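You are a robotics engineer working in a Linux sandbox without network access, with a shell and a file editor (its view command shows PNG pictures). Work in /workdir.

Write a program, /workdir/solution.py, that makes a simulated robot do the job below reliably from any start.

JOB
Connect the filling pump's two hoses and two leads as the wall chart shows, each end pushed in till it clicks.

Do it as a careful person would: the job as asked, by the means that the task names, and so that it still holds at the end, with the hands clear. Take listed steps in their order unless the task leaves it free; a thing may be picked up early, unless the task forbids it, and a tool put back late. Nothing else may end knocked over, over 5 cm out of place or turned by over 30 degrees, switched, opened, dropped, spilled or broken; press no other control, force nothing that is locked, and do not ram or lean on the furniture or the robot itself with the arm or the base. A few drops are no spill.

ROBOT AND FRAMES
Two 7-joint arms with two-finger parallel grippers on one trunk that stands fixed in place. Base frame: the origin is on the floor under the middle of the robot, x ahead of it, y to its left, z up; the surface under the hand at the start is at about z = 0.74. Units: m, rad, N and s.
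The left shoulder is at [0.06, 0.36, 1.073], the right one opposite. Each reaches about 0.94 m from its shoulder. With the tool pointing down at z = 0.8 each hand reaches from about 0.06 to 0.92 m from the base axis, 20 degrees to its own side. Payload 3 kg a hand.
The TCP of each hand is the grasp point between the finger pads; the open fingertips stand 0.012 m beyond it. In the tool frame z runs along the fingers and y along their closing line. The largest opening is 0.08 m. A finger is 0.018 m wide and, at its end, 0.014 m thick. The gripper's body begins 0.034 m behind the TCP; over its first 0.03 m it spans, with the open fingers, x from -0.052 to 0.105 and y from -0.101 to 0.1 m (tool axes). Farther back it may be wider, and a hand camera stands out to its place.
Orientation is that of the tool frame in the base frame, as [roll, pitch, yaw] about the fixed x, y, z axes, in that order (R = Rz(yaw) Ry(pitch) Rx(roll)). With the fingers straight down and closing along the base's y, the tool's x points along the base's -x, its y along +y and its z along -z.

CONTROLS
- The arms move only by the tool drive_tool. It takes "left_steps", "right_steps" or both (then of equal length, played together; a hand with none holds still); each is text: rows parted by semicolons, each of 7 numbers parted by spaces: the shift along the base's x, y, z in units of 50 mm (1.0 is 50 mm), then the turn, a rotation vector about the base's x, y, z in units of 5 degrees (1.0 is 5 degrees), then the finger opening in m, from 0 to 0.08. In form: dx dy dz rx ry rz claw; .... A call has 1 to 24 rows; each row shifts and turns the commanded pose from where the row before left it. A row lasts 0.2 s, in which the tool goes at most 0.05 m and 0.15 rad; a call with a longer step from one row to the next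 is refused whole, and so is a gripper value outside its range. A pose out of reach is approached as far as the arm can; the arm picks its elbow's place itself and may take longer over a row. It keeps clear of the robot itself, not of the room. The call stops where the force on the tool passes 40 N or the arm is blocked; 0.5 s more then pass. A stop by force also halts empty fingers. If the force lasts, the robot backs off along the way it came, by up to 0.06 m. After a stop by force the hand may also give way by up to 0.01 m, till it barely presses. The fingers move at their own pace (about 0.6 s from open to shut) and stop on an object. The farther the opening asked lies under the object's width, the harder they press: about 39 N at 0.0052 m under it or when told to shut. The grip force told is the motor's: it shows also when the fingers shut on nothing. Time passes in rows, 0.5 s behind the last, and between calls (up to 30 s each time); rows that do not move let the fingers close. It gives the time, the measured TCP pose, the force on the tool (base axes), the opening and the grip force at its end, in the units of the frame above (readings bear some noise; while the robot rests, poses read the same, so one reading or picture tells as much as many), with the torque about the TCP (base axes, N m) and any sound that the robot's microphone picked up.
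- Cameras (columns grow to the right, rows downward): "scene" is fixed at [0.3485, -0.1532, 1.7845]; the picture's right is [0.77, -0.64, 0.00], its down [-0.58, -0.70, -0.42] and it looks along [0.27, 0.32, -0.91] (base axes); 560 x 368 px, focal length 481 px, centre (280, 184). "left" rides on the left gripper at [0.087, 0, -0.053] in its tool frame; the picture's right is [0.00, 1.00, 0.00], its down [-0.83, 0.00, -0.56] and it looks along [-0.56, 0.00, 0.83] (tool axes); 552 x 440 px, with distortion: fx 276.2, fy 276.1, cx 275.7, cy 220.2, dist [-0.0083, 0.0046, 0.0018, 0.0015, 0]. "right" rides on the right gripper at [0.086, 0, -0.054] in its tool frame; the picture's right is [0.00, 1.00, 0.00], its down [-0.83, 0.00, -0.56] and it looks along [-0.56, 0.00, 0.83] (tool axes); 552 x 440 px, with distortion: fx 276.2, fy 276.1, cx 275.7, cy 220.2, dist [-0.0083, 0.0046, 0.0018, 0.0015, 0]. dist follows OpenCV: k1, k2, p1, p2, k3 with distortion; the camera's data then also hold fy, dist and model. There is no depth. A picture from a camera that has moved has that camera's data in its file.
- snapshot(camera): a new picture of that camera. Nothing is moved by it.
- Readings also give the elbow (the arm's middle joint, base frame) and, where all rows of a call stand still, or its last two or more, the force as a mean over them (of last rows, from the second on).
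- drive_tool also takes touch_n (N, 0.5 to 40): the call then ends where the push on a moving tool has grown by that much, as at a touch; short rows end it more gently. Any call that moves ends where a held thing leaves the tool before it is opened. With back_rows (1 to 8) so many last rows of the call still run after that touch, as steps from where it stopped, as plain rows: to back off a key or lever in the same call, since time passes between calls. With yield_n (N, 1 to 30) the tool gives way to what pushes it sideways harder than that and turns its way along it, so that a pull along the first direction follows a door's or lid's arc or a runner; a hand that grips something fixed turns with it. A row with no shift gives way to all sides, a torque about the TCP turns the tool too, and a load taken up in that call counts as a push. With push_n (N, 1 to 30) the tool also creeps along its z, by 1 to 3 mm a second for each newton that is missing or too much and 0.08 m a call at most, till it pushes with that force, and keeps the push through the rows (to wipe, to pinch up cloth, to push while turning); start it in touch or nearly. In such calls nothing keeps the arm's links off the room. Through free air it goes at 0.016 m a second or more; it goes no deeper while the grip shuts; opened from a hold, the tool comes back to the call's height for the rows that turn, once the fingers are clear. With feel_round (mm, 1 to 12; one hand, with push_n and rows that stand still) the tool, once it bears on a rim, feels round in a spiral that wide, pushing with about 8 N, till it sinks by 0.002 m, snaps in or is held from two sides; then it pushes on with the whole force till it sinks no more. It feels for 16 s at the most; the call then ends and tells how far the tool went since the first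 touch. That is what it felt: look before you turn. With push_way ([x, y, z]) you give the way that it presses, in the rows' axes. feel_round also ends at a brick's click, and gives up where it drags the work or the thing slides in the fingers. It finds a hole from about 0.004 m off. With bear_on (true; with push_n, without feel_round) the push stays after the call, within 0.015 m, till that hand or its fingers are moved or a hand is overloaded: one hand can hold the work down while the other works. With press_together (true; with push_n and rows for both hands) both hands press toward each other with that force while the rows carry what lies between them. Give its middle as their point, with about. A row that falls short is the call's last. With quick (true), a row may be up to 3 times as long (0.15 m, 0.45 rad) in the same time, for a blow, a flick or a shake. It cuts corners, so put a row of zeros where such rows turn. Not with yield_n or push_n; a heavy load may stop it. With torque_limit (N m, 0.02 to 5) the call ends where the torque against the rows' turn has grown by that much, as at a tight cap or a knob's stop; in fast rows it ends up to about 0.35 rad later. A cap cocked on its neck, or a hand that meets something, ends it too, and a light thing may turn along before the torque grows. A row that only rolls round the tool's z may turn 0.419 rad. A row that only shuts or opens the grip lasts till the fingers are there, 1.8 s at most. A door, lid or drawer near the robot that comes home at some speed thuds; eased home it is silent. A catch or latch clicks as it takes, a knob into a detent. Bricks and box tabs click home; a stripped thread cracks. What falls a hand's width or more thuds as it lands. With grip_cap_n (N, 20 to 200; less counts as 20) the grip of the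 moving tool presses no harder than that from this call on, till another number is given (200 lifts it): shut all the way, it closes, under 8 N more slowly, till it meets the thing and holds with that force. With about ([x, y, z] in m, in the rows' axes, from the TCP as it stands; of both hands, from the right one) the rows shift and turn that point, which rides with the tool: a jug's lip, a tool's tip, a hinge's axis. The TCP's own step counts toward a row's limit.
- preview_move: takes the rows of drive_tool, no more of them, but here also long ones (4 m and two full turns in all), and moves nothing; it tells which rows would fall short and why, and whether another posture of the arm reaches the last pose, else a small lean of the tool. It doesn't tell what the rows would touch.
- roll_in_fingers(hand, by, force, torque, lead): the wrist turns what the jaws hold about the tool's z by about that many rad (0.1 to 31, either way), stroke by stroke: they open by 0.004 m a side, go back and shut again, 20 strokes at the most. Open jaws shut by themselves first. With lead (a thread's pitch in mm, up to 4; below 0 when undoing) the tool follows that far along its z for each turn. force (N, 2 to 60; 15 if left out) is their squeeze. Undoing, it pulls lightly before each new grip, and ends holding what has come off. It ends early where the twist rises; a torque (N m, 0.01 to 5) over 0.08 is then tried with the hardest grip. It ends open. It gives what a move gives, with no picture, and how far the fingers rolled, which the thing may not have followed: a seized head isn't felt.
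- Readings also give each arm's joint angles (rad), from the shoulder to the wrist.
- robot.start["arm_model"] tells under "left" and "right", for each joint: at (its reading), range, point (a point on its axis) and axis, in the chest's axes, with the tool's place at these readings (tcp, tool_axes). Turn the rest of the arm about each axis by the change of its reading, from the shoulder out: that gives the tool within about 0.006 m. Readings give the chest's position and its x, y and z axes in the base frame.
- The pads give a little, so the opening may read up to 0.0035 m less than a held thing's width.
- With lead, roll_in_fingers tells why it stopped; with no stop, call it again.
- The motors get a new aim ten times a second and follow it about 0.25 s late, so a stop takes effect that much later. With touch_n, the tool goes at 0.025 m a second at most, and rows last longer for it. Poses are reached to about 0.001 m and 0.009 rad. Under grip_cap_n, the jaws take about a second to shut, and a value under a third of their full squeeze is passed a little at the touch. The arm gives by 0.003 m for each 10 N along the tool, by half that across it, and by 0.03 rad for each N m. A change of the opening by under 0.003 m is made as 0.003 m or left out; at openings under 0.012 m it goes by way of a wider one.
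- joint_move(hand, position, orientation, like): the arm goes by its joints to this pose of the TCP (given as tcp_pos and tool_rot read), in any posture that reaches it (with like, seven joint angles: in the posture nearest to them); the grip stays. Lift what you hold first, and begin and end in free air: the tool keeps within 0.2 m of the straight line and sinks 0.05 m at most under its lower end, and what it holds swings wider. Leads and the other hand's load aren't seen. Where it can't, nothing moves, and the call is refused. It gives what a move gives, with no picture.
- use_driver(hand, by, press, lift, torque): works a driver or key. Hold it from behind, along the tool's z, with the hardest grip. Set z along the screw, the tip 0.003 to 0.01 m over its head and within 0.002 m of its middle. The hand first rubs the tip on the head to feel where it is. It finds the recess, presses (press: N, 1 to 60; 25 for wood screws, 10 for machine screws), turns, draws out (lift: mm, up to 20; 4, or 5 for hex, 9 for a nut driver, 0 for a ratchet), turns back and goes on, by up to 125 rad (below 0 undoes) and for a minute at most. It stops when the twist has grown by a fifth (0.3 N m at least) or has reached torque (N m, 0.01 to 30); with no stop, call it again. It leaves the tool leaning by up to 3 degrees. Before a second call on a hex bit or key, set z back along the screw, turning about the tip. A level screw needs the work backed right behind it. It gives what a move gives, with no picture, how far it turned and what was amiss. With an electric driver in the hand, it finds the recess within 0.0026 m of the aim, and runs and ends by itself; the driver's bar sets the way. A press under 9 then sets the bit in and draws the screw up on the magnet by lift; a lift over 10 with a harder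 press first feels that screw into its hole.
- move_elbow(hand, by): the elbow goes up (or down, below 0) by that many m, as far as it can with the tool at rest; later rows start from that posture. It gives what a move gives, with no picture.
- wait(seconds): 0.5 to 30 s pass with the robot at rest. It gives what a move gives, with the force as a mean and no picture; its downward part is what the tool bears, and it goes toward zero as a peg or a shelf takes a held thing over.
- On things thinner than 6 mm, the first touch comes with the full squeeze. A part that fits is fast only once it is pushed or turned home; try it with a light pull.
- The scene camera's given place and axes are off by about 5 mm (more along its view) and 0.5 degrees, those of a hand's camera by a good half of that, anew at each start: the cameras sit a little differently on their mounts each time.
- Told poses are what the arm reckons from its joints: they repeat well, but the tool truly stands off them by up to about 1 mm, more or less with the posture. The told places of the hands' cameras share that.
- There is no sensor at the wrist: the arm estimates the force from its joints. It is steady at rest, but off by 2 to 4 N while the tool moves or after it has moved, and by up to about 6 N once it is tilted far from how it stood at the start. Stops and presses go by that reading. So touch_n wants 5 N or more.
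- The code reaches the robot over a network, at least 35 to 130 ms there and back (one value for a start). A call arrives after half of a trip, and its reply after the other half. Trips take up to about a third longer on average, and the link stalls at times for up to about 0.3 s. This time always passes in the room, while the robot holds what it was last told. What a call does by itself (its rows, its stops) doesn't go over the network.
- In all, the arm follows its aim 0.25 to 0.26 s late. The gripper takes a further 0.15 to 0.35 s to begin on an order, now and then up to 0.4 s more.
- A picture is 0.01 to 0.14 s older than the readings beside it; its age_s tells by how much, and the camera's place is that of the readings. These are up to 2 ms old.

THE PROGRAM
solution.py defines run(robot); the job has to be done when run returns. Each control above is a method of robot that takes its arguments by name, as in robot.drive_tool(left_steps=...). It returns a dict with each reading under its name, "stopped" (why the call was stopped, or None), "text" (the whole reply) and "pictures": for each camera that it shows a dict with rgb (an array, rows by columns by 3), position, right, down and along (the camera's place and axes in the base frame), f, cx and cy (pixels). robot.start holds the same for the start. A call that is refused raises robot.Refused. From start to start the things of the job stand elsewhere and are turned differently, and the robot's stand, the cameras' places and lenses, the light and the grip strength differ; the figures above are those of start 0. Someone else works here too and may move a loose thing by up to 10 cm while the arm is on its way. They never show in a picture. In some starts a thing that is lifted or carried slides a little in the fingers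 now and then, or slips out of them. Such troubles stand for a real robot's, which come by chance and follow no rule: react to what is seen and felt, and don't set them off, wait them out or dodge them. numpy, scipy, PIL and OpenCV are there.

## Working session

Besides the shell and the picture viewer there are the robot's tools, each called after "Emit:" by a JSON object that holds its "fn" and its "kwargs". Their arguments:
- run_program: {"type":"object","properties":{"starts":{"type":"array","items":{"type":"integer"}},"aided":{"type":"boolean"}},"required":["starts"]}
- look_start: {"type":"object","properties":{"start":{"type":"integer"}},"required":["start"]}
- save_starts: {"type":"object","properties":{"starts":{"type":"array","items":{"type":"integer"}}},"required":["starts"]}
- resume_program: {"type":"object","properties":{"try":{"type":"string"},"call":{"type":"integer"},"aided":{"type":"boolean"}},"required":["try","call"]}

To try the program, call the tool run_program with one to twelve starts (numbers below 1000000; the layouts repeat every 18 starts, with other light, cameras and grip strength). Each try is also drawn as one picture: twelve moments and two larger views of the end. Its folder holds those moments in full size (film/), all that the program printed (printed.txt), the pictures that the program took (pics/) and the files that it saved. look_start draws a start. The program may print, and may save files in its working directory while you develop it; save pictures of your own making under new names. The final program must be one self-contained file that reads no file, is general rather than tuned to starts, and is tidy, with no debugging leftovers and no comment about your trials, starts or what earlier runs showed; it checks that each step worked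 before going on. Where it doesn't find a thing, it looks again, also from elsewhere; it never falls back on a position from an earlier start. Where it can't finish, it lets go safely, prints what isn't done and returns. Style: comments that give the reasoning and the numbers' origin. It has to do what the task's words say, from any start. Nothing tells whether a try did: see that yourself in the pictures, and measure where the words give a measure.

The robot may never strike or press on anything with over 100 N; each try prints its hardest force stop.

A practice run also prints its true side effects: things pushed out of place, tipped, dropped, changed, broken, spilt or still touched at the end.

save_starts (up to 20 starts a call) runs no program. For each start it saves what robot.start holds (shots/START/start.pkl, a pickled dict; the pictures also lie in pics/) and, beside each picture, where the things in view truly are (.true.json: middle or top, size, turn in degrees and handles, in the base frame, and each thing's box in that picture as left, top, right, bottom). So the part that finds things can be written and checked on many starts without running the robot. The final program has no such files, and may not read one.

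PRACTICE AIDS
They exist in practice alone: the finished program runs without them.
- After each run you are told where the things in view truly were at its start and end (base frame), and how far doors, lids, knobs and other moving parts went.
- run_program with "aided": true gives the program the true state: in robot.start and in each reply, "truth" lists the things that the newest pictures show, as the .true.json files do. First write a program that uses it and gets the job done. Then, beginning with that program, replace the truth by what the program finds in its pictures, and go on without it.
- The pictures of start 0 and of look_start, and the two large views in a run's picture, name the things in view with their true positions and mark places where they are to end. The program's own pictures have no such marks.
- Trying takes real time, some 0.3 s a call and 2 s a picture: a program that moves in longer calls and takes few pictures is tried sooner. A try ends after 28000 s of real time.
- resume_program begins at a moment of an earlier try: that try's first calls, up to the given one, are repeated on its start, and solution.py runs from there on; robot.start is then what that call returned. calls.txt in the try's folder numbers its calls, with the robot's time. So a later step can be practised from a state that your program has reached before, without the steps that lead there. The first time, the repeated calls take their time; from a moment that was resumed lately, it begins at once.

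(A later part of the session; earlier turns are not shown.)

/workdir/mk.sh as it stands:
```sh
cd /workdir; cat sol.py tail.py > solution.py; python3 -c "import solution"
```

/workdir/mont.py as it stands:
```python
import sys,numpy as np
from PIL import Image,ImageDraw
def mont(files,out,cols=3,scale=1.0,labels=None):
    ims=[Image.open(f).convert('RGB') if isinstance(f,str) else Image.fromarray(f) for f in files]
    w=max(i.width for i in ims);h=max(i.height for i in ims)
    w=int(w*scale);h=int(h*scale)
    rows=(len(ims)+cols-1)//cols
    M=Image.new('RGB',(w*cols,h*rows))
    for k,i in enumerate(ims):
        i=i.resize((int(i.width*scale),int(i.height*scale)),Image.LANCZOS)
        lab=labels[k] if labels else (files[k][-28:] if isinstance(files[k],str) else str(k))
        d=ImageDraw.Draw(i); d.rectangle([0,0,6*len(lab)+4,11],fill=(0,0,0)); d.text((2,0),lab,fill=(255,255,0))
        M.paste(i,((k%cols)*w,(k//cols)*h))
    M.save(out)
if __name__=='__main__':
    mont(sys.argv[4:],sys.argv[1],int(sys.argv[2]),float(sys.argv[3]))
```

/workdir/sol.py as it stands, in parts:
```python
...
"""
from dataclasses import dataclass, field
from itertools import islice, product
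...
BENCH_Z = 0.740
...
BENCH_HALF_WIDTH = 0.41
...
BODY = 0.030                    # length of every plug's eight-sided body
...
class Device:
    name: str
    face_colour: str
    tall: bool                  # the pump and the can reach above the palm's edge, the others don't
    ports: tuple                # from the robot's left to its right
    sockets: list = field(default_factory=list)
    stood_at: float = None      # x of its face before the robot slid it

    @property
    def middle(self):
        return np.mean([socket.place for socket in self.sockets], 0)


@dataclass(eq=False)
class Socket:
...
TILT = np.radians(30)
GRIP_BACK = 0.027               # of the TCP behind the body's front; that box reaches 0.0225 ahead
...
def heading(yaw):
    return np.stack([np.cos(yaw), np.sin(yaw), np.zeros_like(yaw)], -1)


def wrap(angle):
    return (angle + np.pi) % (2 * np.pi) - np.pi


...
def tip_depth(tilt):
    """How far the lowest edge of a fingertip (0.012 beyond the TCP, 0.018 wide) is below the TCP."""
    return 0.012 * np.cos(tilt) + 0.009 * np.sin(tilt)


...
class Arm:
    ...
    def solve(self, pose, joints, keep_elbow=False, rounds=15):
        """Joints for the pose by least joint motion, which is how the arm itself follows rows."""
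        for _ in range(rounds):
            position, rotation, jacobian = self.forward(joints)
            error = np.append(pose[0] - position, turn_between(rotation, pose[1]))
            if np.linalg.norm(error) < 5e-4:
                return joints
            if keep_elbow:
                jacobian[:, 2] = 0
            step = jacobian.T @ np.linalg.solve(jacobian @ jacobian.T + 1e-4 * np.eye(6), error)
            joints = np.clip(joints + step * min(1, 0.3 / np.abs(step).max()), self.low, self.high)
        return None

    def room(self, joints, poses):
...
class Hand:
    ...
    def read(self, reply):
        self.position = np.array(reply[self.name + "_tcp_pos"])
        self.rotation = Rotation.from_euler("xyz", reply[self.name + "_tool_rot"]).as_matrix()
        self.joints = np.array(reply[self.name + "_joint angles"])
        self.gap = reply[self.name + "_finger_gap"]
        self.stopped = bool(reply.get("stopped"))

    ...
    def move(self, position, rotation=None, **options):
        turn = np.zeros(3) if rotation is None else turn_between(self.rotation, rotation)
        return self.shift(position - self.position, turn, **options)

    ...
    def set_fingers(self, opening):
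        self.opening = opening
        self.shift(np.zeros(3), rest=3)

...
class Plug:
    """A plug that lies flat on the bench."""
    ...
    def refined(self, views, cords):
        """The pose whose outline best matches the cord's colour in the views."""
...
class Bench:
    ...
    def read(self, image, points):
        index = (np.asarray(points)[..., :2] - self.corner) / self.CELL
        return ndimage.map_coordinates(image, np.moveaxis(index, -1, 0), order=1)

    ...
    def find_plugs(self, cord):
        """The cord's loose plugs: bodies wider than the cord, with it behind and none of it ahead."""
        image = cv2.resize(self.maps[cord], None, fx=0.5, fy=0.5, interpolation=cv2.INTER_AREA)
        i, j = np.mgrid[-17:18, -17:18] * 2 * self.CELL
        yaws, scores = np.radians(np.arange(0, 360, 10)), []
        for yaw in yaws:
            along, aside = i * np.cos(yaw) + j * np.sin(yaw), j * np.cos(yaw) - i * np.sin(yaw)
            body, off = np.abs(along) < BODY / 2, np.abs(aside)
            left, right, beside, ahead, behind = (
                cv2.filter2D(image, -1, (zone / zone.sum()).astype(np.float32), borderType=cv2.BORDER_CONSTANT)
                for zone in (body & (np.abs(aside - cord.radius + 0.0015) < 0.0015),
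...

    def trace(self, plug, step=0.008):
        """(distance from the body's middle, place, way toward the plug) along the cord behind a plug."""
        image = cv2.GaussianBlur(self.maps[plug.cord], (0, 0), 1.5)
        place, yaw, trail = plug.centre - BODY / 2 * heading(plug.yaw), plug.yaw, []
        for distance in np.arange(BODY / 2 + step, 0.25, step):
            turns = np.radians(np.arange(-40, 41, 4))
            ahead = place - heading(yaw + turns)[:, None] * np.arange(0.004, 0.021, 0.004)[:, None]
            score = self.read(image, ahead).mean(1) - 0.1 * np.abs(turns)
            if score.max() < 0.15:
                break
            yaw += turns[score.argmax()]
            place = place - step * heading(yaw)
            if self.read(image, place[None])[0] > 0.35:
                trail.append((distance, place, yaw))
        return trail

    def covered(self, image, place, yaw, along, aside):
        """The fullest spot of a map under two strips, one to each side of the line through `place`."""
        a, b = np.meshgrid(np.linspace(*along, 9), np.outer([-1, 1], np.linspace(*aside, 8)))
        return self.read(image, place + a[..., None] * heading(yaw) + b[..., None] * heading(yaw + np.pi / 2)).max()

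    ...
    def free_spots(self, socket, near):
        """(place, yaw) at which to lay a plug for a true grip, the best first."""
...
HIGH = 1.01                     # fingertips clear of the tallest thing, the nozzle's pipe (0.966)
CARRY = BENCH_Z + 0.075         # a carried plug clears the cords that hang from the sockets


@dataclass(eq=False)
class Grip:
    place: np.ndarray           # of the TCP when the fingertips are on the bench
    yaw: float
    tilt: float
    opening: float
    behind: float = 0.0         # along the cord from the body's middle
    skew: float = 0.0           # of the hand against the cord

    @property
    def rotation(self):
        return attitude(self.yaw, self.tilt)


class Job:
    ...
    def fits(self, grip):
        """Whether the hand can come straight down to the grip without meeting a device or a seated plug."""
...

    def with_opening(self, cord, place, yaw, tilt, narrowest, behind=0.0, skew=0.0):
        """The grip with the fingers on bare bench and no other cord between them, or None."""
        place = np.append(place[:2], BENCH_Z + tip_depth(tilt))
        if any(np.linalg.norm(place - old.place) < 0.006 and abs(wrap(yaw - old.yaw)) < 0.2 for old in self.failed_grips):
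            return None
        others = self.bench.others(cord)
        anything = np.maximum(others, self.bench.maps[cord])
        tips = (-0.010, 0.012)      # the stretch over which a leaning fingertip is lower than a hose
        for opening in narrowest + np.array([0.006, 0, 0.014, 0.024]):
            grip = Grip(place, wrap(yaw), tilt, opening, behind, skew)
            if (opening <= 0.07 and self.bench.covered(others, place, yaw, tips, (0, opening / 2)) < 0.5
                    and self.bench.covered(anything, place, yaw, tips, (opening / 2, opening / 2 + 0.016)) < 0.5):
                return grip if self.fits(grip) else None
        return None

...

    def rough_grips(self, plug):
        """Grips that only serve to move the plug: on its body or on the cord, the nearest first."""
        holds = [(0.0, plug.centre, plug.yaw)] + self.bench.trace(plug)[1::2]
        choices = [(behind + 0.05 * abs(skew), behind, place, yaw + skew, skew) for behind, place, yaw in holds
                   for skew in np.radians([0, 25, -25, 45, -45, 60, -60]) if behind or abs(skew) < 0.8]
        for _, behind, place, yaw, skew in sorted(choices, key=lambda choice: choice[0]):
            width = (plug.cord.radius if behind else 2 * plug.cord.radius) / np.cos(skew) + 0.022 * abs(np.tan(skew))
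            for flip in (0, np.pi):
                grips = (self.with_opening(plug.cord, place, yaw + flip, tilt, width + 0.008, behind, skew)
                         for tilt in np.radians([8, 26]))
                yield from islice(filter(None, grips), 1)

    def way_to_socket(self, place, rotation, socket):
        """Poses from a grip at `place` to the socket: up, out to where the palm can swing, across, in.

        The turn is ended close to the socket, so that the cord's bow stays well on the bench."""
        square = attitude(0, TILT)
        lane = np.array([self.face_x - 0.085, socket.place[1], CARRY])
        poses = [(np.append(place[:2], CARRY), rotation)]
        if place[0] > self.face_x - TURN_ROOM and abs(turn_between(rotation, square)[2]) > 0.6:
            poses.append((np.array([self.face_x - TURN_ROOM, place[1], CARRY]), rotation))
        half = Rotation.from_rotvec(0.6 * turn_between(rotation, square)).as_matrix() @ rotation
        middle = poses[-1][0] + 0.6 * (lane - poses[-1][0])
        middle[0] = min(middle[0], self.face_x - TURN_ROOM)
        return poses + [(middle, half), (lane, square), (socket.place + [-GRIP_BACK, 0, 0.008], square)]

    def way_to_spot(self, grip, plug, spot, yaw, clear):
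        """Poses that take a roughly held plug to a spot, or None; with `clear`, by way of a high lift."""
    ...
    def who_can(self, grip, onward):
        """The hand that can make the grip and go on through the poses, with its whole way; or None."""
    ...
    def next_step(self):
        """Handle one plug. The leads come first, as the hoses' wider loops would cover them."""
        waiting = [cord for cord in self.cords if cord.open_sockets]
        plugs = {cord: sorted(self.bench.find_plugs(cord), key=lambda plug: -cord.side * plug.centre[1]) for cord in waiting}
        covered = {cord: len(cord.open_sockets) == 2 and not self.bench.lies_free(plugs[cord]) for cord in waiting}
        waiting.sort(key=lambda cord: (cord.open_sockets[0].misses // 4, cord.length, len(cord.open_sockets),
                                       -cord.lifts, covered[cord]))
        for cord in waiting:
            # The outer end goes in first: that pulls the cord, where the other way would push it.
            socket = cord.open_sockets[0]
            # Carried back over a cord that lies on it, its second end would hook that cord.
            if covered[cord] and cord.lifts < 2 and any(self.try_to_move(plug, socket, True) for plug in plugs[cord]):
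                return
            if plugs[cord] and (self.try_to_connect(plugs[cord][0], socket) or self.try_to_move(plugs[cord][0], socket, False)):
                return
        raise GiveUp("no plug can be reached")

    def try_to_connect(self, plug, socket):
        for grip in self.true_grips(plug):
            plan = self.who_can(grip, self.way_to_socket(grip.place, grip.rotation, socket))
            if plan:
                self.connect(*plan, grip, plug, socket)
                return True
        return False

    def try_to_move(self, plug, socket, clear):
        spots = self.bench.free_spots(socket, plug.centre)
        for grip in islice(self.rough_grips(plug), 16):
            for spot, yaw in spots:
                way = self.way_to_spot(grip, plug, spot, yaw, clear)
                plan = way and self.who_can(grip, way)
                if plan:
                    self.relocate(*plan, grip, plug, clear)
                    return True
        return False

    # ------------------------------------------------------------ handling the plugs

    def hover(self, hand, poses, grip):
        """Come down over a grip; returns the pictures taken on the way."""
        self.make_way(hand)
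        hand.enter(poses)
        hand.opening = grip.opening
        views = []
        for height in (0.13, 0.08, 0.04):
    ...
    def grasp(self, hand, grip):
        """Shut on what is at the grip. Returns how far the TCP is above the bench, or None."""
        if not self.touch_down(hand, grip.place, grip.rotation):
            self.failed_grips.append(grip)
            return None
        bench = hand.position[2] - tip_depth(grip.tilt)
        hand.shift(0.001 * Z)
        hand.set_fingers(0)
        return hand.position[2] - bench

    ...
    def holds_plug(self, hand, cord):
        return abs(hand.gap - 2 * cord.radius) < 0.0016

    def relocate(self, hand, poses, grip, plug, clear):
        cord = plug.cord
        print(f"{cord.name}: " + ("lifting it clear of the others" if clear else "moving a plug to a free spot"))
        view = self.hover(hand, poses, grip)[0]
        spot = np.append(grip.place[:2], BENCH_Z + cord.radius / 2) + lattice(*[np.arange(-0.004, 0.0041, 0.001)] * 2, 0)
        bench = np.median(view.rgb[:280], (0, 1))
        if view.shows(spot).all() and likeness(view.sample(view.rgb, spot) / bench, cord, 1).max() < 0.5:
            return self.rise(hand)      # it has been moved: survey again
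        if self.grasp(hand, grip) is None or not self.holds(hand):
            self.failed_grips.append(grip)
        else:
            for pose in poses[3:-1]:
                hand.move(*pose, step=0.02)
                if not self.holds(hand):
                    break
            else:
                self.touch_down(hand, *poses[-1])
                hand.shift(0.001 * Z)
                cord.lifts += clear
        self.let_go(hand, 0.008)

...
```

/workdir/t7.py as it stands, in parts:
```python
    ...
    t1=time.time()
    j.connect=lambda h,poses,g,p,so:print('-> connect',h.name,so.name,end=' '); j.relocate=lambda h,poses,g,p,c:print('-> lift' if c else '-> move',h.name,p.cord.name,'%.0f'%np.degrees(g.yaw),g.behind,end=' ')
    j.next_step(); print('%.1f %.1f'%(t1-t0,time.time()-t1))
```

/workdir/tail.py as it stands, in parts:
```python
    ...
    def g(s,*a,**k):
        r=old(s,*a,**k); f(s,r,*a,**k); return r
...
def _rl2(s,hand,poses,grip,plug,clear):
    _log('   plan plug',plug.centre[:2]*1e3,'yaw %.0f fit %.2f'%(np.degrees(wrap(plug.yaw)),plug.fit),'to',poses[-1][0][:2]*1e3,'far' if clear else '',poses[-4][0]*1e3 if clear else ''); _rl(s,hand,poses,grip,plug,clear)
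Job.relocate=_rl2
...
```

```bash
cd /workdir; cat > ed.py <<'E'
class Ed:
    def __init__(s,f): s.f=f; s.s=open(f).read()
    def rep(s,a,b):
        assert a in s.s,a
        s.s=s.s.replace(a,b)
    def cut(s,a,b,new):
        i=s.s.index(a); j=s.s.index(b,i); s.s=s.s[:i]+new+s.s[j:]
    def save(s): open(s.f,'w').write(s.s)
E
python3 - <<'E'
from ed import Ed
e=Ed('sol.py')
e.cut('        image = cv2.resize(self.maps[cord]','    def trace(self','''        image = self.maps[cord]
        thickness = cv2.distanceTransform((image > 0.5).astype(np.uint8), cv2.DIST_L2, 3) * self.CELL
        places = self.corner + 2 * self.CELL * np.argwhere(thickness[::2, ::2] > 0.62 * cord.radius)
        places = places[np.abs(places[:, 1] - self.middle_y) < BENCH_HALF_WIDTH - 0.008]
        yaws = np.radians(np.arange(0, 360, 10))

        def zone(along, asides):
            """The map's mean over a patch, for each place and each yaw."""
            a, b = (values.reshape(-1, 1, 1, 1) for values in np.meshgrid(np.linspace(*along, 6), asides))
            return self.read(image, places[:, None] + (a * heading(yaws) + b * heading(yaws + np.pi / 2))[..., :2]).mean(0)

        body, rim = (-0.013, 0.013), cord.radius - np.array([0.001, 0.002])
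        scores = (np.minimum(zone(body, rim), zone(body, -rim))
                  - 0.8 * zone(body, np.outer([-1, 1], cord.radius + np.array([0.004, 0.007])))
                  - 0.6 * zone((0.018, 0.030), (-0.003, 0, 0.003)) + 0.3 * zone((-0.030, -0.018), (-0.001, 0.001)))
        plugs = []
        while len(plugs) < len(cord.open_sockets) and scores.max(initial=0) > 0.5:
            best, way = np.unravel_index(scores.argmax(), scores.shape)
            plug = Plug(cord, np.append(places[best], BENCH_Z + cord.radius), yaws[way]).refined(self.views, self.maps)
            if plug.fit > 0.5:      # true plugs reach 0.6 to 0.9, a plain stretch of hose 0.4
                plugs.append(plug)
            away = places - places[best]
            scores[(np.abs(away @ heading(yaws[way])[:2]) < 0.03) & (np.abs(away @ heading(yaws[way] + np.pi / 2)[:2]) < 0.01)] = 0
        return plugs

''')
e.rep('''    skew: float = 0.0           # of the hand against the cord
''','''    skew: float = 0.0           # of the hand against the cord
    raised: float = 0.0         # how far the fingertips stay above the bench
''')
e.rep('''        if any(np.linalg.norm(place - old.place) < 0.006 and abs(wrap(yaw - old.yaw)) < 0.2 for old in self.failed_grips):
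            return None
''','')
e.cut('    def rough_grips','    def way_to_socket','''    def rough_grips(self, plug):
        """Grips that only serve to move the plug: on its body or on the cord, the nearest first."""
        cord = plug.cord
        holds = [(0.0, plug.centre, plug.yaw)] + self.bench.trace(plug)[1::2]
        choices = [(behind + 0.05 * abs(skew), behind, place, yaw, skew, False) for behind, place, yaw in holds
                   for skew in np.radians([0, 25, -25, 45, -45, 60, -60]) if behind or abs(skew) < 0.8]
        # A body stands higher than any cord, so it can also be caught from just above its neighbours.
        choices += [(0.07 + 0.05 * abs(skew), *holds[0], skew, True) for skew in np.radians([0, 35, -35])]
        for _, behind, place, yaw, skew, raised in sorted(choices, key=lambda choice: choice[0]):
            opening = (cord.radius if behind else 2 * cord.radius) / np.cos(skew) + 0.022 * abs(np.tan(skew)) + 0.008
            for flip in (0, np.pi):
                grips = [Grip(np.append(place[:2], BENCH_Z + tip_depth(tilt)), wrap(yaw + skew + flip), tilt, opening, behind, skew)
                         for tilt in np.radians([8, 26])]
                grips = (self.raised(cord, grip) if raised else self.on_bare_bench(cord, grip) for grip in grips)
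                yield from islice(filter(None, grips), 1)

''')
e.cut('    def with_opening','    def rough_grips','''    def is_open_to(self, grip):
        return self.fits(grip) and not any(
            np.linalg.norm(grip.place - old.place) < 0.006 and abs(np.sin(grip.yaw - old.yaw)) < 0.2
            and grip.raised == old.raised for old in self.failed_grips)

    def on_bare_bench(self, cord, grip):
        """The grip, opened so that the fingers land on bare bench with no other cord between them; or None."""
        others = self.bench.others(cord)
        anything = np.maximum(others, self.bench.maps[cord])
        for opening in grip.opening + np.array([0.006, 0, 0.014, 0.024]):
            if (opening <= 0.07 and self.bench.covered(others, grip.place, grip.yaw, TIPS, (0, opening / 2)) < 0.5
                    and self.bench.covered(anything, grip.place, grip.yaw, TIPS, (opening / 2, opening / 2 + 0.016)) < 0.5):
                return replace(grip, opening=opening) if self.is_open_to(grip) else None
        return None

    def raised(self, cord, grip):
        """The grip with the fingertips just above the cords under them (leads 4 mm, hoses 7 mm); or None."""
        under = [other for other, image in self.bench.maps.items() if other is not cord
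                 and self.bench.covered(image, grip.place, grip.yaw, TIPS, (0, grip.opening / 2 + 0.016)) > 0.5]
        grip = replace(grip, raised=0.0075 if any(other.is_hose for other in under) else 0.0045)
        return grip if self.is_open_to(grip) else None

    def true_grips(self, plug):
        """Grips from which the plug can go straight into its socket: it must lie flat on the bench."""
        if self.bench.covered(self.bench.others(plug.cord), plug.centre, plug.yaw, (-0.02, 0.02), (0, 0.004)) > 0.5:
            return
        place = np.append((plug.centre - (GRIP_BACK - BODY / 2) * heading(plug.yaw))[:2], BENCH_Z + tip_depth(TILT))
        for skew in np.radians([0, 15, -15]):       # the pads turn the plug square as they shut
            grip = self.on_bare_bench(plug.cord, Grip(place, wrap(plug.yaw + skew), TILT, 2 * plug.cord.radius + 0.009 + 0.03 * abs(skew)))
            if grip:
                yield grip

''')
e.rep("from dataclasses import dataclass, field","from dataclasses import dataclass, field, replace")
e.rep('''CARRY = BENCH_Z + 0.075         # a carried plug clears the cords that hang from the sockets
''','''CARRY = BENCH_Z + 0.075         # a carried plug clears the cords that hang from the sockets
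TIPS = (-0.010, 0.012)          # the stretch along a grip over which its fingertips are lower than a hose
''')
e.rep('''    @property
    def open_sockets(self):''','''    @property
    def is_hose(self):
        return "hose" in self.name

    @property
    def open_sockets(self):''')
e.rep("cord.open_sockets[0].misses // 4, cord.length,","cord.open_sockets[0].misses // 4, cord.is_hose,")
e.rep('''            if covered[cord] and cord.lifts < 2 and any(self.try_to_move(plug, socket, True) for plug in plugs[cord]):
                return
            if plugs[cord] and (self.try_to_connect(plugs[cord][0], socket) or self.try_to_move(plugs[cord][0], socket, False)):''','''            if covered[cord] and cord.lifts < 2 and self.try_to_move(plugs[cord], socket, True):
                return
            if plugs[cord] and (self.try_to_connect(plugs[cord][0], socket) or self.try_to_move(plugs[cord][:1], socket, False)):''')
e.cut('    def try_to_move','    # ------------------------------------------------------------ handling the plugs','''    def try_to_move(self, plugs, socket, clear):
        """Move whichever of the plugs can be held closest to its body."""
        choices = [(grip, plug) for plug in plugs for grip in islice(self.rough_grips(plug), 16)]
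        choices.sort(key=lambda choice: choice[0].behind // 0.04 + 1.5 * bool(choice[0].raised))
        for grip, plug in choices:
            for spot, yaw in self.bench.free_spots(socket, plug.centre):
                way = self.way_to_spot(grip, plug, spot, yaw, clear)
                plan = way and self.who_can(grip, way)
                if plan:
                    self.relocate(*plan, grip, plug, clear)
                    return True
        return False

''')
e.rep('''        if self.grasp(hand, grip) is None or not self.holds(hand):
''','''        if grip.raised:
            hand.move(grip.place + (grip.raised + 0.001) * Z, grip.rotation, step=0.003, touch_n=6)
            hand.set_fingers(0)
        if not (self.holds_plug(hand, cord) if grip.raised else self.grasp(hand, grip) and self.holds(hand)):
''')
e.rep('''            self.failed_grips.append(grip)
            return None
        bench = hand''','''            return None
        bench = hand''')
e.save()
e=Ed('t7.py'); e.rep("'%.0f'%np.degrees(g.yaw),g.behind","'%.0f'%np.degrees(g.yaw),g.behind,g.raised"); e.save()
e=Ed('tail.py'); e.rep("""'yaw %.0f fit %.2f'%(np.degrees(wrap(plug.yaw)),plug.fit),""","""'yaw %.0f fit %.2f raised %.1f'%(np.degrees(wrap(plug.yaw)),plug.fit,grip.raised*1e3),"""); e.save()
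E
time python3 t7.py; sh mk.sh
```

```text
18 bla0.77(-3,-1)r47 bla0.81(-1,1)r0 cov | yel0.79(-1,1)r0 yel0.88(-2,-2)r0 cov | blu0.77(-3,-1)r31 blu0.89(0,-1)D FREE | red0.86(-2,-2)D red0.81(-1,2)D cov | -> lift left black lead 30 0.0 0.0 1.4 1.2
19 bla0.77(-2,-1)r0 bla0.83(0,1)r31 cov | yel0.90(0,1)D yel0.79(-5,-2)r0 cov | blu0.89(0,-0)D blu0.85(-4,-1)D FREE | red0.86(-1,1)D red0.86(-3,-1)r0 FREE | -> lift right black lead -95 0.031 0.0 2.4 2.8
20 bla0.79(-4,1)D bla0.65(-3,0)r0 cov | yel0.70(-0,-0)D yel0.61(-96,36)r9000 cov | blu0.75(-3,-0)D blu0.90(-4,0)D cov | red0.87(-5,0)D red0.76(-4,1)r0 cov | -> lift left black lead 83 0.0 0.0 1.8 0.8
21 bla0.82(-0,0)D bla0.78(-2,0)r31 FREE | yel0.83(-5,1)r0 yel0.89(-0,0)D cov | blu0.87(-0,-0)r0 blu0.90(-2,0)D FREE | red0.82(-4,1)r31 red0.88(1,-0)D FREE | -> move left black lead 92 0.031 0.0 1.4 1.2
22 bla0.76(-1,1)r31 bla0.80(-2,-1)D cov | yel0.88(-1,1)r0 yel0.80(-3,-2)r0 FREE | blu0.91(-1,1)D blu0.90(-3,-1)D FREE | red0.86(-2,0)r0 red0.83(-3,-1)r31 cov | -> move right yellow lead -82 0.0 0.0075 1.8 1.1
23 bla0.75(0,1)D bla0.81(-4,-2)D FREE | yel0.67(-4,-1)r0 yel0.90(-1,2)D FREE | blu0.90(-1,2)r0 blu0.87(-6,-2)D FREE | red0.92(-1,1)D red0.75(-5,-1)r47 FREE | -> connect left 12 V unit DC 1.4 1.3
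24 bla0.72(0,1)D bla0.80(-3,-1)D cov | yel0.86(1,0)r0 yel0.84(-5,-1)r0 cov | blu0.89(-3,-2)D blu0.86(1,-1)D FREE | red0.88(-3,-2)D red0.80(3,1)r95 FREE | -> lift left black lead 75 0.0 0.0 1.5 0.7
25 bla0.80(-2,1)D bla0.65(-0,3)r0 cov | yel0.65(-28,81)r9000 yel0.89(-1,1)r31 cov | blu0.90(-3,1)r0 blu0.85(-2,-0)r31 cov | red0.77(-3,0)r0 red0.89(-1,1)D cov | -> lift left black lead 83 0.0 0.0 1.5 0.9
26 bla0.80(-3,-2)r0 bla0.83(-1,1)D cov | yel0.61(157,-39)r9000 yel0.76(-2,2)r0 cov | blu0.86(-3,-1)D blu0.89(-1,1)D cov | red0.87(-3,-1)D red0.90(-1,0)D FREE | -> lift left black lead 88 0.0 0.0 1.4 0.8
real	0m41.160s
user	0m40.203s
sys	0m1.014s
```

Emit:
{"fn": "run_program", "kwargs": {"starts": [18,19,20,23], "aided": true}}

```text
start 18: the program ran to its end; ended at 730 s after 482 calls; force stops 0; side effects: suction hose a on the floor; suction hose b on the floor; picture: runs/011_start18/film.png
truly, at the start (base frame, m): blue hose middle [0.507, 0.19, 0.745]; blue coupling middle [0.44, 0.464, 0.748], turned -135.0 degrees; blue coupling middle [0.598, -0.078, 0.749], turned 113.0 degrees; red hose middle [0.561, 0.065, 0.744]; red coupling middle [0.589, 0.346, 0.748], turned -135.0 degrees; red coupling middle [0.535, -0.217, 0.748], turned -66.0 degrees; black lead middle [0.619, 0.238, 0.743]; black plug middle [0.662, 0.422, 0.746], turned 165.0 degrees; black plug middle [0.619, 0.052, 0.747], turned 110.0 degrees; yellow lead middle [0.614, 0.009, 0.743]; yellow plug middle [0.593, 0.2, 0.746], turned 57.0 degrees; yellow plug middle [0.631, -0.182, 0.746], turned 24.0 degrees; nozzle stand middle [0.73, -0.221, 0.853], turned -95.0 degrees; yellow switch box middle [0.742, -0.091, 0.787], turned -90.0 degrees; white supply can middle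 [0.753, 0.441, 0.838], turned -96.0 degrees; power unit middle [0.745, 0.305, 0.785], turned -97.0 degrees
truly, at the end (base frame, m): blue hose middle [0.302, 0.56, 0.153]; blue coupling middle [0.418, 0.676, 0.022], turned -117.0 degrees; red hose middle [0.573, -0.026, 0.755]; red coupling middle [0.567, 0.246, 0.748], turned 167.0 degrees; red coupling middle [0.715, -0.22, 0.79], turned -14.0 degrees; black lead middle [0.614, 0.239, 0.777]; black plug middle [0.711, 0.31, 0.79], turned 90.0 degrees; black plug middle [0.711, 0.192, 0.791], turned 89.0 degrees; yellow lead middle [0.615, -0.026, 0.773]; yellow plug middle [0.714, 0.018, 0.79], turned -90.0 degrees; yellow plug middle [0.714, -0.09, 0.79], turned -90.0 degrees; tester spray middle [0.376, -0.702, 0.779], turned -90.0 degrees; yellow cloth middle [0.529, -0.498, 0.758], its own corners [[0.488, -0.56, 0.743], [0.463, -0.434, 0.764], [0.56, -0.522, 0.782], [0.589, -0.623, 0.742]], 27% lying open; white tester jar middle [0.496, -0.732, 0.766], turned -90.0 degrees; teal balm jar middle [0.531, 0.756, 0.757], turned 170.0 degrees
clicks 5 takes 6 moves 1 lifts 5 aims 9 odd 4 cpu 51 [' 481 Stopped: no plug can be reached', ' 483 Not done: the blue hose is not in can OUTLET.']

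start 19: the program ran to its end; ended at 1925 s after 1355 calls; force stops 4, the hardest at 40 N; side effects: none; picture: runs/011_start19/film.png
truly, at the start (base frame, m): blue hose middle [0.457, 0.138, 0.744]; blue coupling middle [0.448, 0.421, 0.748], turned -161.0 degrees; blue coupling middle [0.468, -0.145, 0.748], turned -119.0 degrees; red hose middle [0.576, 0.187, 0.744]; red coupling middle [0.631, 0.465, 0.748], turned -150.0 degrees; red coupling middle [0.521, -0.091, 0.748], turned -36.0 degrees; black lead middle [0.61, 0.149, 0.744]; black plug middle [0.631, 0.336, 0.746], turned 67.0 degrees; black plug middle [0.594, -0.04, 0.746], turned 170.0 degrees; yellow lead middle [0.617, 0.056, 0.744]; yellow plug middle [0.62, 0.247, 0.746], turned -15.0 degrees; yellow plug middle [0.605, -0.134, 0.746], turned 166.0 degrees; yellow switch box middle [0.745, -0.097, 0.787], turned -105.0 degrees; nozzle stand middle [0.731, -0.23, 0.853], turned -90.0 degrees; filling pump middle [0.776, 0.105, 0.817], turned -90.0 degrees; white supply can middle [0.751, 0.427, 0.838], turned -90.0 degrees
truly, at the end (base frame, m): blue hose middle [0.457, 0.138, 0.744]; blue coupling middle [0.448, 0.421, 0.748], turned -161.0 degrees; blue coupling middle [0.468, -0.145, 0.748], turned -50.0 degrees; red hose middle [0.576, 0.187, 0.744]; red coupling middle [0.631, 0.465, 0.748], turned -155.0 degrees; red coupling middle [0.521, -0.091, 0.748], turned -52.0 degrees; black lead middle [0.521, 0.175, 0.746]; black plug middle [0.541, 0.342, 0.747], turned 122.0 degrees; yellow lead middle [0.564, 0.033, 0.746]; yellow plug middle [0.591, 0.21, 0.747], turned -27.0 degrees; yellow plug middle [0.621, -0.145, 0.746], turned -157.0 degrees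; tester spray middle [0.376, -0.702, 0.779], turned -90.0 degrees; white tester jar middle [0.496, -0.732, 0.766], turned -90.0 degrees
clicks 0 takes 1 moves 42 lifts 2 aims 3 odd 1 cpu 207 ['1356 Not done: the blue hose is not in can OUTLET.', '1356 Not done: the black lead is not in 12 V unit DC.']

start 20: the program ran to its end; ended at 875 s after 578 calls; force stops 1, the hardest at 40 N; side effects: pump switch tipped; pump switch on the floor; switch lead a on the floor; switch lead b on the floor; picture: runs/011_start20/film.png
truly, at the start (base frame, m): blue hose middle [0.553, 0.194, 0.744]; blue coupling middle [0.508, 0.472, 0.748], turned -147.0 degrees; blue coupling middle [0.593, -0.086, 0.748], turned 96.0 degrees; red hose middle [0.56, 0.04, 0.745]; red coupling middle [0.63, 0.314, 0.748], turned 85.0 degrees; red coupling middle [0.505, -0.238, 0.748], turned -19.0 degrees; black lead middle [0.589, 0.215, 0.745]; black plug middle [0.614, 0.403, 0.746], turned -13.0 degrees; black plug middle [0.538, 0.035, 0.748], turned 68.0 degrees; yellow lead middle [0.583, -0.017, 0.745]; yellow plug middle [0.517, 0.162, 0.747], turned 118.0 degrees; yellow plug middle [0.631, -0.203, 0.746], turned 20.0 degrees; nozzle stand middle [0.756, -0.217, 0.853], turned -91.0 degrees; yellow switch box middle [0.721, -0.09, 0.787], turned -103.0 degrees; light switch rocker middle [0.833, 0.2, 1.243], turned to 7.0 degrees (shut -7.0, open 7.0); power unit middle [0.755, 0.307, 0.785], turned -88.0 degrees
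truly, at the end (base frame, m): blue hose middle [0.585, 0.276, 0.766]; blue coupling middle [0.715, 0.433, 0.79], turned -30.0 degrees; blue coupling middle [0.715, 0.134, 0.79], turned 145.0 degrees; red hose middle [0.272, 0.007, 0.024]; red coupling middle [0.15, 0.171, 0.062], turned -172.0 degrees; black lead middle [0.618, 0.262, 0.766]; black plug middle [0.712, 0.305, 0.79], turned -90.0 degrees; black plug middle [0.711, 0.192, 0.789], turned -89.0 degrees; tester spray middle [0.376, -0.702, 0.779], turned -90.0 degrees; yellow cloth middle [0.529, -0.498, 0.758], its own corners [[0.488, -0.56, 0.743], [0.463, -0.434, 0.764], [0.56, -0.522, 0.782], [0.589, -0.623, 0.742]], 27% lying open; white tester jar middle [0.496, -0.732, 0.766], turned -90.0 degrees; teal balm jar middle [0.531, 0.756, 0.757], turned 170.0 degrees
truly, parts that move: light switch rocker turns from -7 (shut) to 7 (open) degrees: 7 at the start, 7 to 7 on the way, 7 at the end
clicks 4 takes 9 moves 1 lifts 5 aims 14 odd 4 cpu 77 [' 577 Stopped: no plug can be reached', ' 579 Not done: the red hose is not in pump OUT.']

start 23: the program ran to its end; ended at 97 s after 52 calls; force stops 1, the hardest at 40 N; side effects: none; picture: runs/011_start23/film.png
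truly, at the start (base frame, m): blue hose middle [0.442, 0.111, 0.744]; blue coupling middle [0.43, 0.394, 0.748], turned -160.0 degrees; blue coupling middle [0.453, -0.172, 0.748], turned -118.0 degrees; red hose middle [0.553, 0.039, 0.744]; red coupling middle [0.523, 0.32, 0.748], turned -151.0 degrees; red coupling middle [0.584, -0.243, 0.748], turned -9.0 degrees; black lead middle [0.569, 0.245, 0.743]; black plug middle [0.55, 0.433, 0.746], turned 44.0 degrees; black plug middle [0.615, 0.061, 0.746], turned 40.0 degrees; yellow lead middle [0.581, -0.004, 0.743]; yellow plug middle [0.548, 0.185, 0.746], turned 52.0 degrees; yellow plug middle [0.621, -0.191, 0.746], turned 87.0 degrees; yellow switch box middle [0.751, -0.08, 0.787], turned -92.0 degrees; nozzle stand middle [0.742, -0.227, 0.853], turned -82.0 degrees; white supply can middle [0.761, 0.448, 0.838], turned -89.0 degrees; filling pump middle [0.776, 0.105, 0.817], turned -90.0 degrees
truly, at the end (base frame, m): blue hose middle [0.442, 0.111, 0.744]; blue coupling middle [0.43, 0.394, 0.748], turned -160.0 degrees; blue coupling middle [0.453, -0.172, 0.748], turned -118.0 degrees; red hose middle [0.553, 0.039, 0.744]; red coupling middle [0.523, 0.32, 0.748], turned -151.0 degrees; red coupling middle [0.584, -0.243, 0.748], turned -9.0 degrees; black lead middle [0.569, 0.245, 0.743]; black plug middle [0.55, 0.433, 0.746], turned 44.0 degrees; black plug middle [0.615, 0.061, 0.746], turned 40.0 degrees; yellow lead middle [0.581, -0.004, 0.743]; yellow plug middle [0.548, 0.185, 0.746], turned 52.0 degrees; yellow plug middle [0.621, -0.191, 0.746], turned 87.0 degrees; tester spray middle [0.376, -0.702, 0.779], turned -90.0 degrees; yellow cloth middle [0.529, -0.498, 0.758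], its own corners [[0.488, -0.56, 0.743], [0.463, -0.434, 0.764], [0.56, -0.522, 0.782], [0.589, -0.623, 0.742]], 27% lying open; white tester jar middle [0.496, -0.732, 0.766], turned -90.0 degrees; teal balm jar middle [0.531, 0.756, 0.757], turned 170.0 degrees
clicks 0 takes 0 moves 0 lifts 0 aims 0 odd 0 cpu 2 ['  52 Stopped: the devices would not line up at the rail', '  53 Not done: the blue hose is not in can OUTLET.']
```

```bash
cd /workdir; cat > bm.sh <<'E'
# usage: bm.sh run first last [scale]
python3 mont.py v/d.png 3 ${4:-0.6} $(for n in $(seq -w $2 $3); do f=runs/$1/bench$(printf %02d $((10#$n))).jpg; [ -f $f ] && echo $f; done)
E
sh bm.sh 011_start18 1 15; grep -v " push [a-z1]* *[A-Za-z ]* 0\.\|survey [0-9]*$" runs/011_start18/dev.txt | cut -c1-190; echo; cat runs/011_start23/dev.txt | cut -c1-150
```

```text
  33 push 12 V unit 0.6895 -> 0.7132 False
  45 push 12 V unit 0.7132 -> 0.7218 True
  77    plan plug [660.3 417.1] yaw 74 fit 0.81 raised 0.0 to [595.9 410.6] far [ 489.1   88.7 1156. ]
  77 black lead: lifting it clear of the others
  89    grip l [660.3 417.1 754.7] yaw 29 tilt 26 open 53 behind 0.0 height 15.4 z 756.3 gap 12.0
 108 black lead: taking a plug to 12 V unit DC
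 120    grip l [576.7 415.2 754.9] yaw 2 tilt 30 open 27 behind 0.0 height 16.0 z 755.5 gap 12.0
 121    grasp l yaw 2 fit 0.74 front [ 27.5   0.  -10. ] gap 12.0 err along/side/z [-2.2  1.9 -1. ] tilt 90 z 7 -> 90 z 7
 130    aim hole-survey [-1.   0.1 -1.1] true-believed [ 2.6 -1.1  0.5] true z-790 -1 tilt 89
 131       push 9 to face -34.6 stopped True click False gap 12.0
 135    aim hole-survey [-1.   0.1 -1.1] true-believed [ 2.2 -1.5  1.8] true z-790 3 tilt 92
 136       push 9 to face -34.6 stopped True click False gap 12.0
 141    aim hole-survey [-1.   0.1 -1.1] true-believed [ 2.3 -1.2  1.2] true z-790 -3 tilt 89
 142       push 9 to face -38.4 stopped True click False gap 12.0
 158    plan plug [566.9 392.9] yaw 8 fit 0.80 raised 0.0 to [570.9 395.6] far [ 491.3   63.6 1156. ]
 158 black lead: lifting it clear of the others
 170    grip l [566.9 392.9 753.1] yaw 8 tilt 8 open 26 behind 0.0 height 14.1 z 754.2 gap 12.0
 189 black lead: taking a plug to 12 V unit DC
 201    grip l [557.7 392.7 754.9] yaw 32 tilt 30 open 27 behind 0.0 height 15.8 z 756.5 gap 12.0
 202    grasp l yaw 32 fit 0.81 front [26.9  0.  -9.8] gap 12.0 err along/side/z [-0.  -0.2 -1. ] tilt 90 z 7 -> 90 z 7
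 210    aim hole-survey [-1.  -0.8  0.5] true-believed [-0.4 -0.5 -0.4] true z-790 0 tilt 89
 211       push 9 to face -31.9 stopped False click False gap 12.0
 212       push 24 to face -25.8 stopped False click True gap 12.1
 212 black lead: clicked into 12 V unit DC
 214       !! move left short [ 8.4 -0.2  0.3] at [688.2 309.6 840.1] stopped False
 222 black lead: taking a plug to pump POWER
 234    grip l [454.2  81.3 754.9] yaw -127 tilt 30 open 27 behind 0.0 height 15.7 z 755.5 gap 12.0
 235    grasp l yaw -127 fit 0.72 front [26.3  0.  -9.7] gap 12.0 err along/side/z [-2.8 -0.7 -1. ] tilt 90 z 7 -> 90 z 7
 244    aim hole-survey [-1.  -0.3 -0.9] true-believed [ 1.6 -2.1  0.9] true z-790 0 tilt 89
 245       push 9 to face -36.5 stopped True click False gap 12.0
 249    aim hole-survey [-1.  -0.3 -0.9] true-believed [ 1.7 -1.   0.5] true z-790 2 tilt 90
 250       push 9 to face -32.4 stopped True click False gap 12.0
 251       push 24 to face -26.8 stopped False click True gap 12.0
 251 black lead: clicked into pump POWER
 253       !! move left short [7.8 0.5 0.9] at [686.8 193.8 841.5] stopped False
 261    plan plug [594.6  81.9] yaw -80 fit 0.81 raised 0.0 to [490.9  25.6] far [ 569.1  373.  1156. ]
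 261 yellow lead: lifting it clear of the others
 273    grip l [594.6  81.9 753.1] yaw -80 tilt 8 open 26 behind 0.0 height 14.1 z 754.0 gap 12.0
 292    plan plug [488.3  16.8] yaw -11 fit 0.77 raised 0.0 to [485.9  15.6] far [ 575.   361.5 1156. ]
 292 yellow lead: lifting it clear of the others
 304    grip l [488.3  16.8 753.1] yaw -11 tilt 8 open 26 behind 0.0 height 14.2 z 754.2 gap 12.0
 323 yellow lead: taking a plug to start box SIGNAL
 335    grip r [475.   17.9 754.9] yaw -37 tilt 30 open 27 behind 0.0 height 16.1 z 756.1 gap 12.0
 336    grasp r yaw -37 fit 0.85 front [ 27.2   0.  -10.1] gap 12.0 err along/side/z [-1.8 -0.6 -1. ] tilt 90 z 7 -> 90 z 7
 344    aim hole-survey [-1.  -0.6  0. ] true-believed [ 2.3 -1.3  0.2] true z-790 0 tilt 90
 345       push 9 to face -34.9 stopped False click False gap 12.0
 346       push 24 to face -27.6 stopped False click True gap 12.0
 346 yellow lead: clicked into start box SIGNAL
 348       !! move right short [ 8.5 -1.4  0. ] at [686.8 -90.7 839.8] stopped False
 356    plan plug [513.4 193.9] yaw 115 fit 0.86 raised 7.5 to [475.9  90.6]  
 356 yellow lead: moving a plug to a free spot
 383 yellow lead: taking a plug to pump SWITCH
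 395    grip r [471.1  84.1 754.9] yaw 89 tilt 30 open 27 behind 0.0 height 15.9 z 756.7 gap 12.0
 396    grasp r yaw 89 fit 0.89 front [27.1  0.  -9.9] gap 12.0 err along/side/z [-0.9  0.5 -1. ] tilt 90 z 7 -> 90 z 7
 403    aim hole-survey [-1.  -1.5 -0.5] true-believed [1.3 0.5 0.5] true z-790 0 tilt 90
 404       push 9 to face -34.4 stopped False click False gap 12.0
 405       push 24 to face -27.4 stopped False click True gap 12.0
 405 yellow lead: clicked into pump SWITCH
 407       !! move right short [ 8.6 -2.4 -0.7] at [687.   15.7 838.8] stopped False
 415    plan plug [443.1 456.6] yaw 102 fit 0.91 raised 0.0 to [465.9 455.6] far [ 537.6  -73.2 1337.9]
 415 blue hose: lifting it clear of the others
 427    grip l [443.1 456.6 753.1] yaw 77 tilt 8 open 42 behind 0.0 height 14.2 z 754.2 gap 15.7
 448 red hose: taking a plug to nozzle INLET
 460    grip l [ 536.9 -195.8  754.9] yaw -96 tilt 30 open 31 behind 0.0 height 15.7 z 755.8 gap 15.7
 461    grasp l yaw -96 fit 0.74 front [27.2  0.  -7.8] gap 15.7 err along/side/z [-1.4  0.7 -0.1] tilt 90 z 8 -> 90 z 8
 469    aim hole-survey [-1.   0.7 -1.1] true-believed [ 0.3 -0.7  0.8] true z-790 0 tilt 90
 470       push 9 to face -37.3 stopped False click False gap 15.6
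 471       push 24 to face -26.4 stopped True click True gap 15.7
 471 red hose: clicked into nozzle INLET
 481 Stopped: no plug can be reached
 483 Not done: the blue hose is not in can OUTLET.
 483 Not done: the blue hose is not in pump IN.
 483 Not done: the red hose is not in pump OUT.

  20 push 12 V unit 0.6835 -> 0.7220 False
  27 push nozzle 0.6895 -> 0.6980 True
  33 push start box 0.6970 -> 0.7220 True
  40 push can 0.7075 -> 0.7225 True
  46 push pump 0.7210 -> 0.7218 True
  52 push 12 V unit 0.7220 -> 0.7221 True
  52 Stopped: the devices would not line up at the rail
  53 Not done: the blue hose is not in can OUTLET.
  53 Not done: the black lead is not in 12 V unit DC.
  53 Not done: the black lead is not in pump POWER.
  53 Not done: the blue hose is not in pump IN.
  53 Not done: the red hose is not in pump OUT.
  53 Not done: the yellow lead is not in pump SWITCH.
  53 Not done: the yellow lead is not in start box SIGNAL.
  53 Not done: the red hose is not in nozzle INLET.
```

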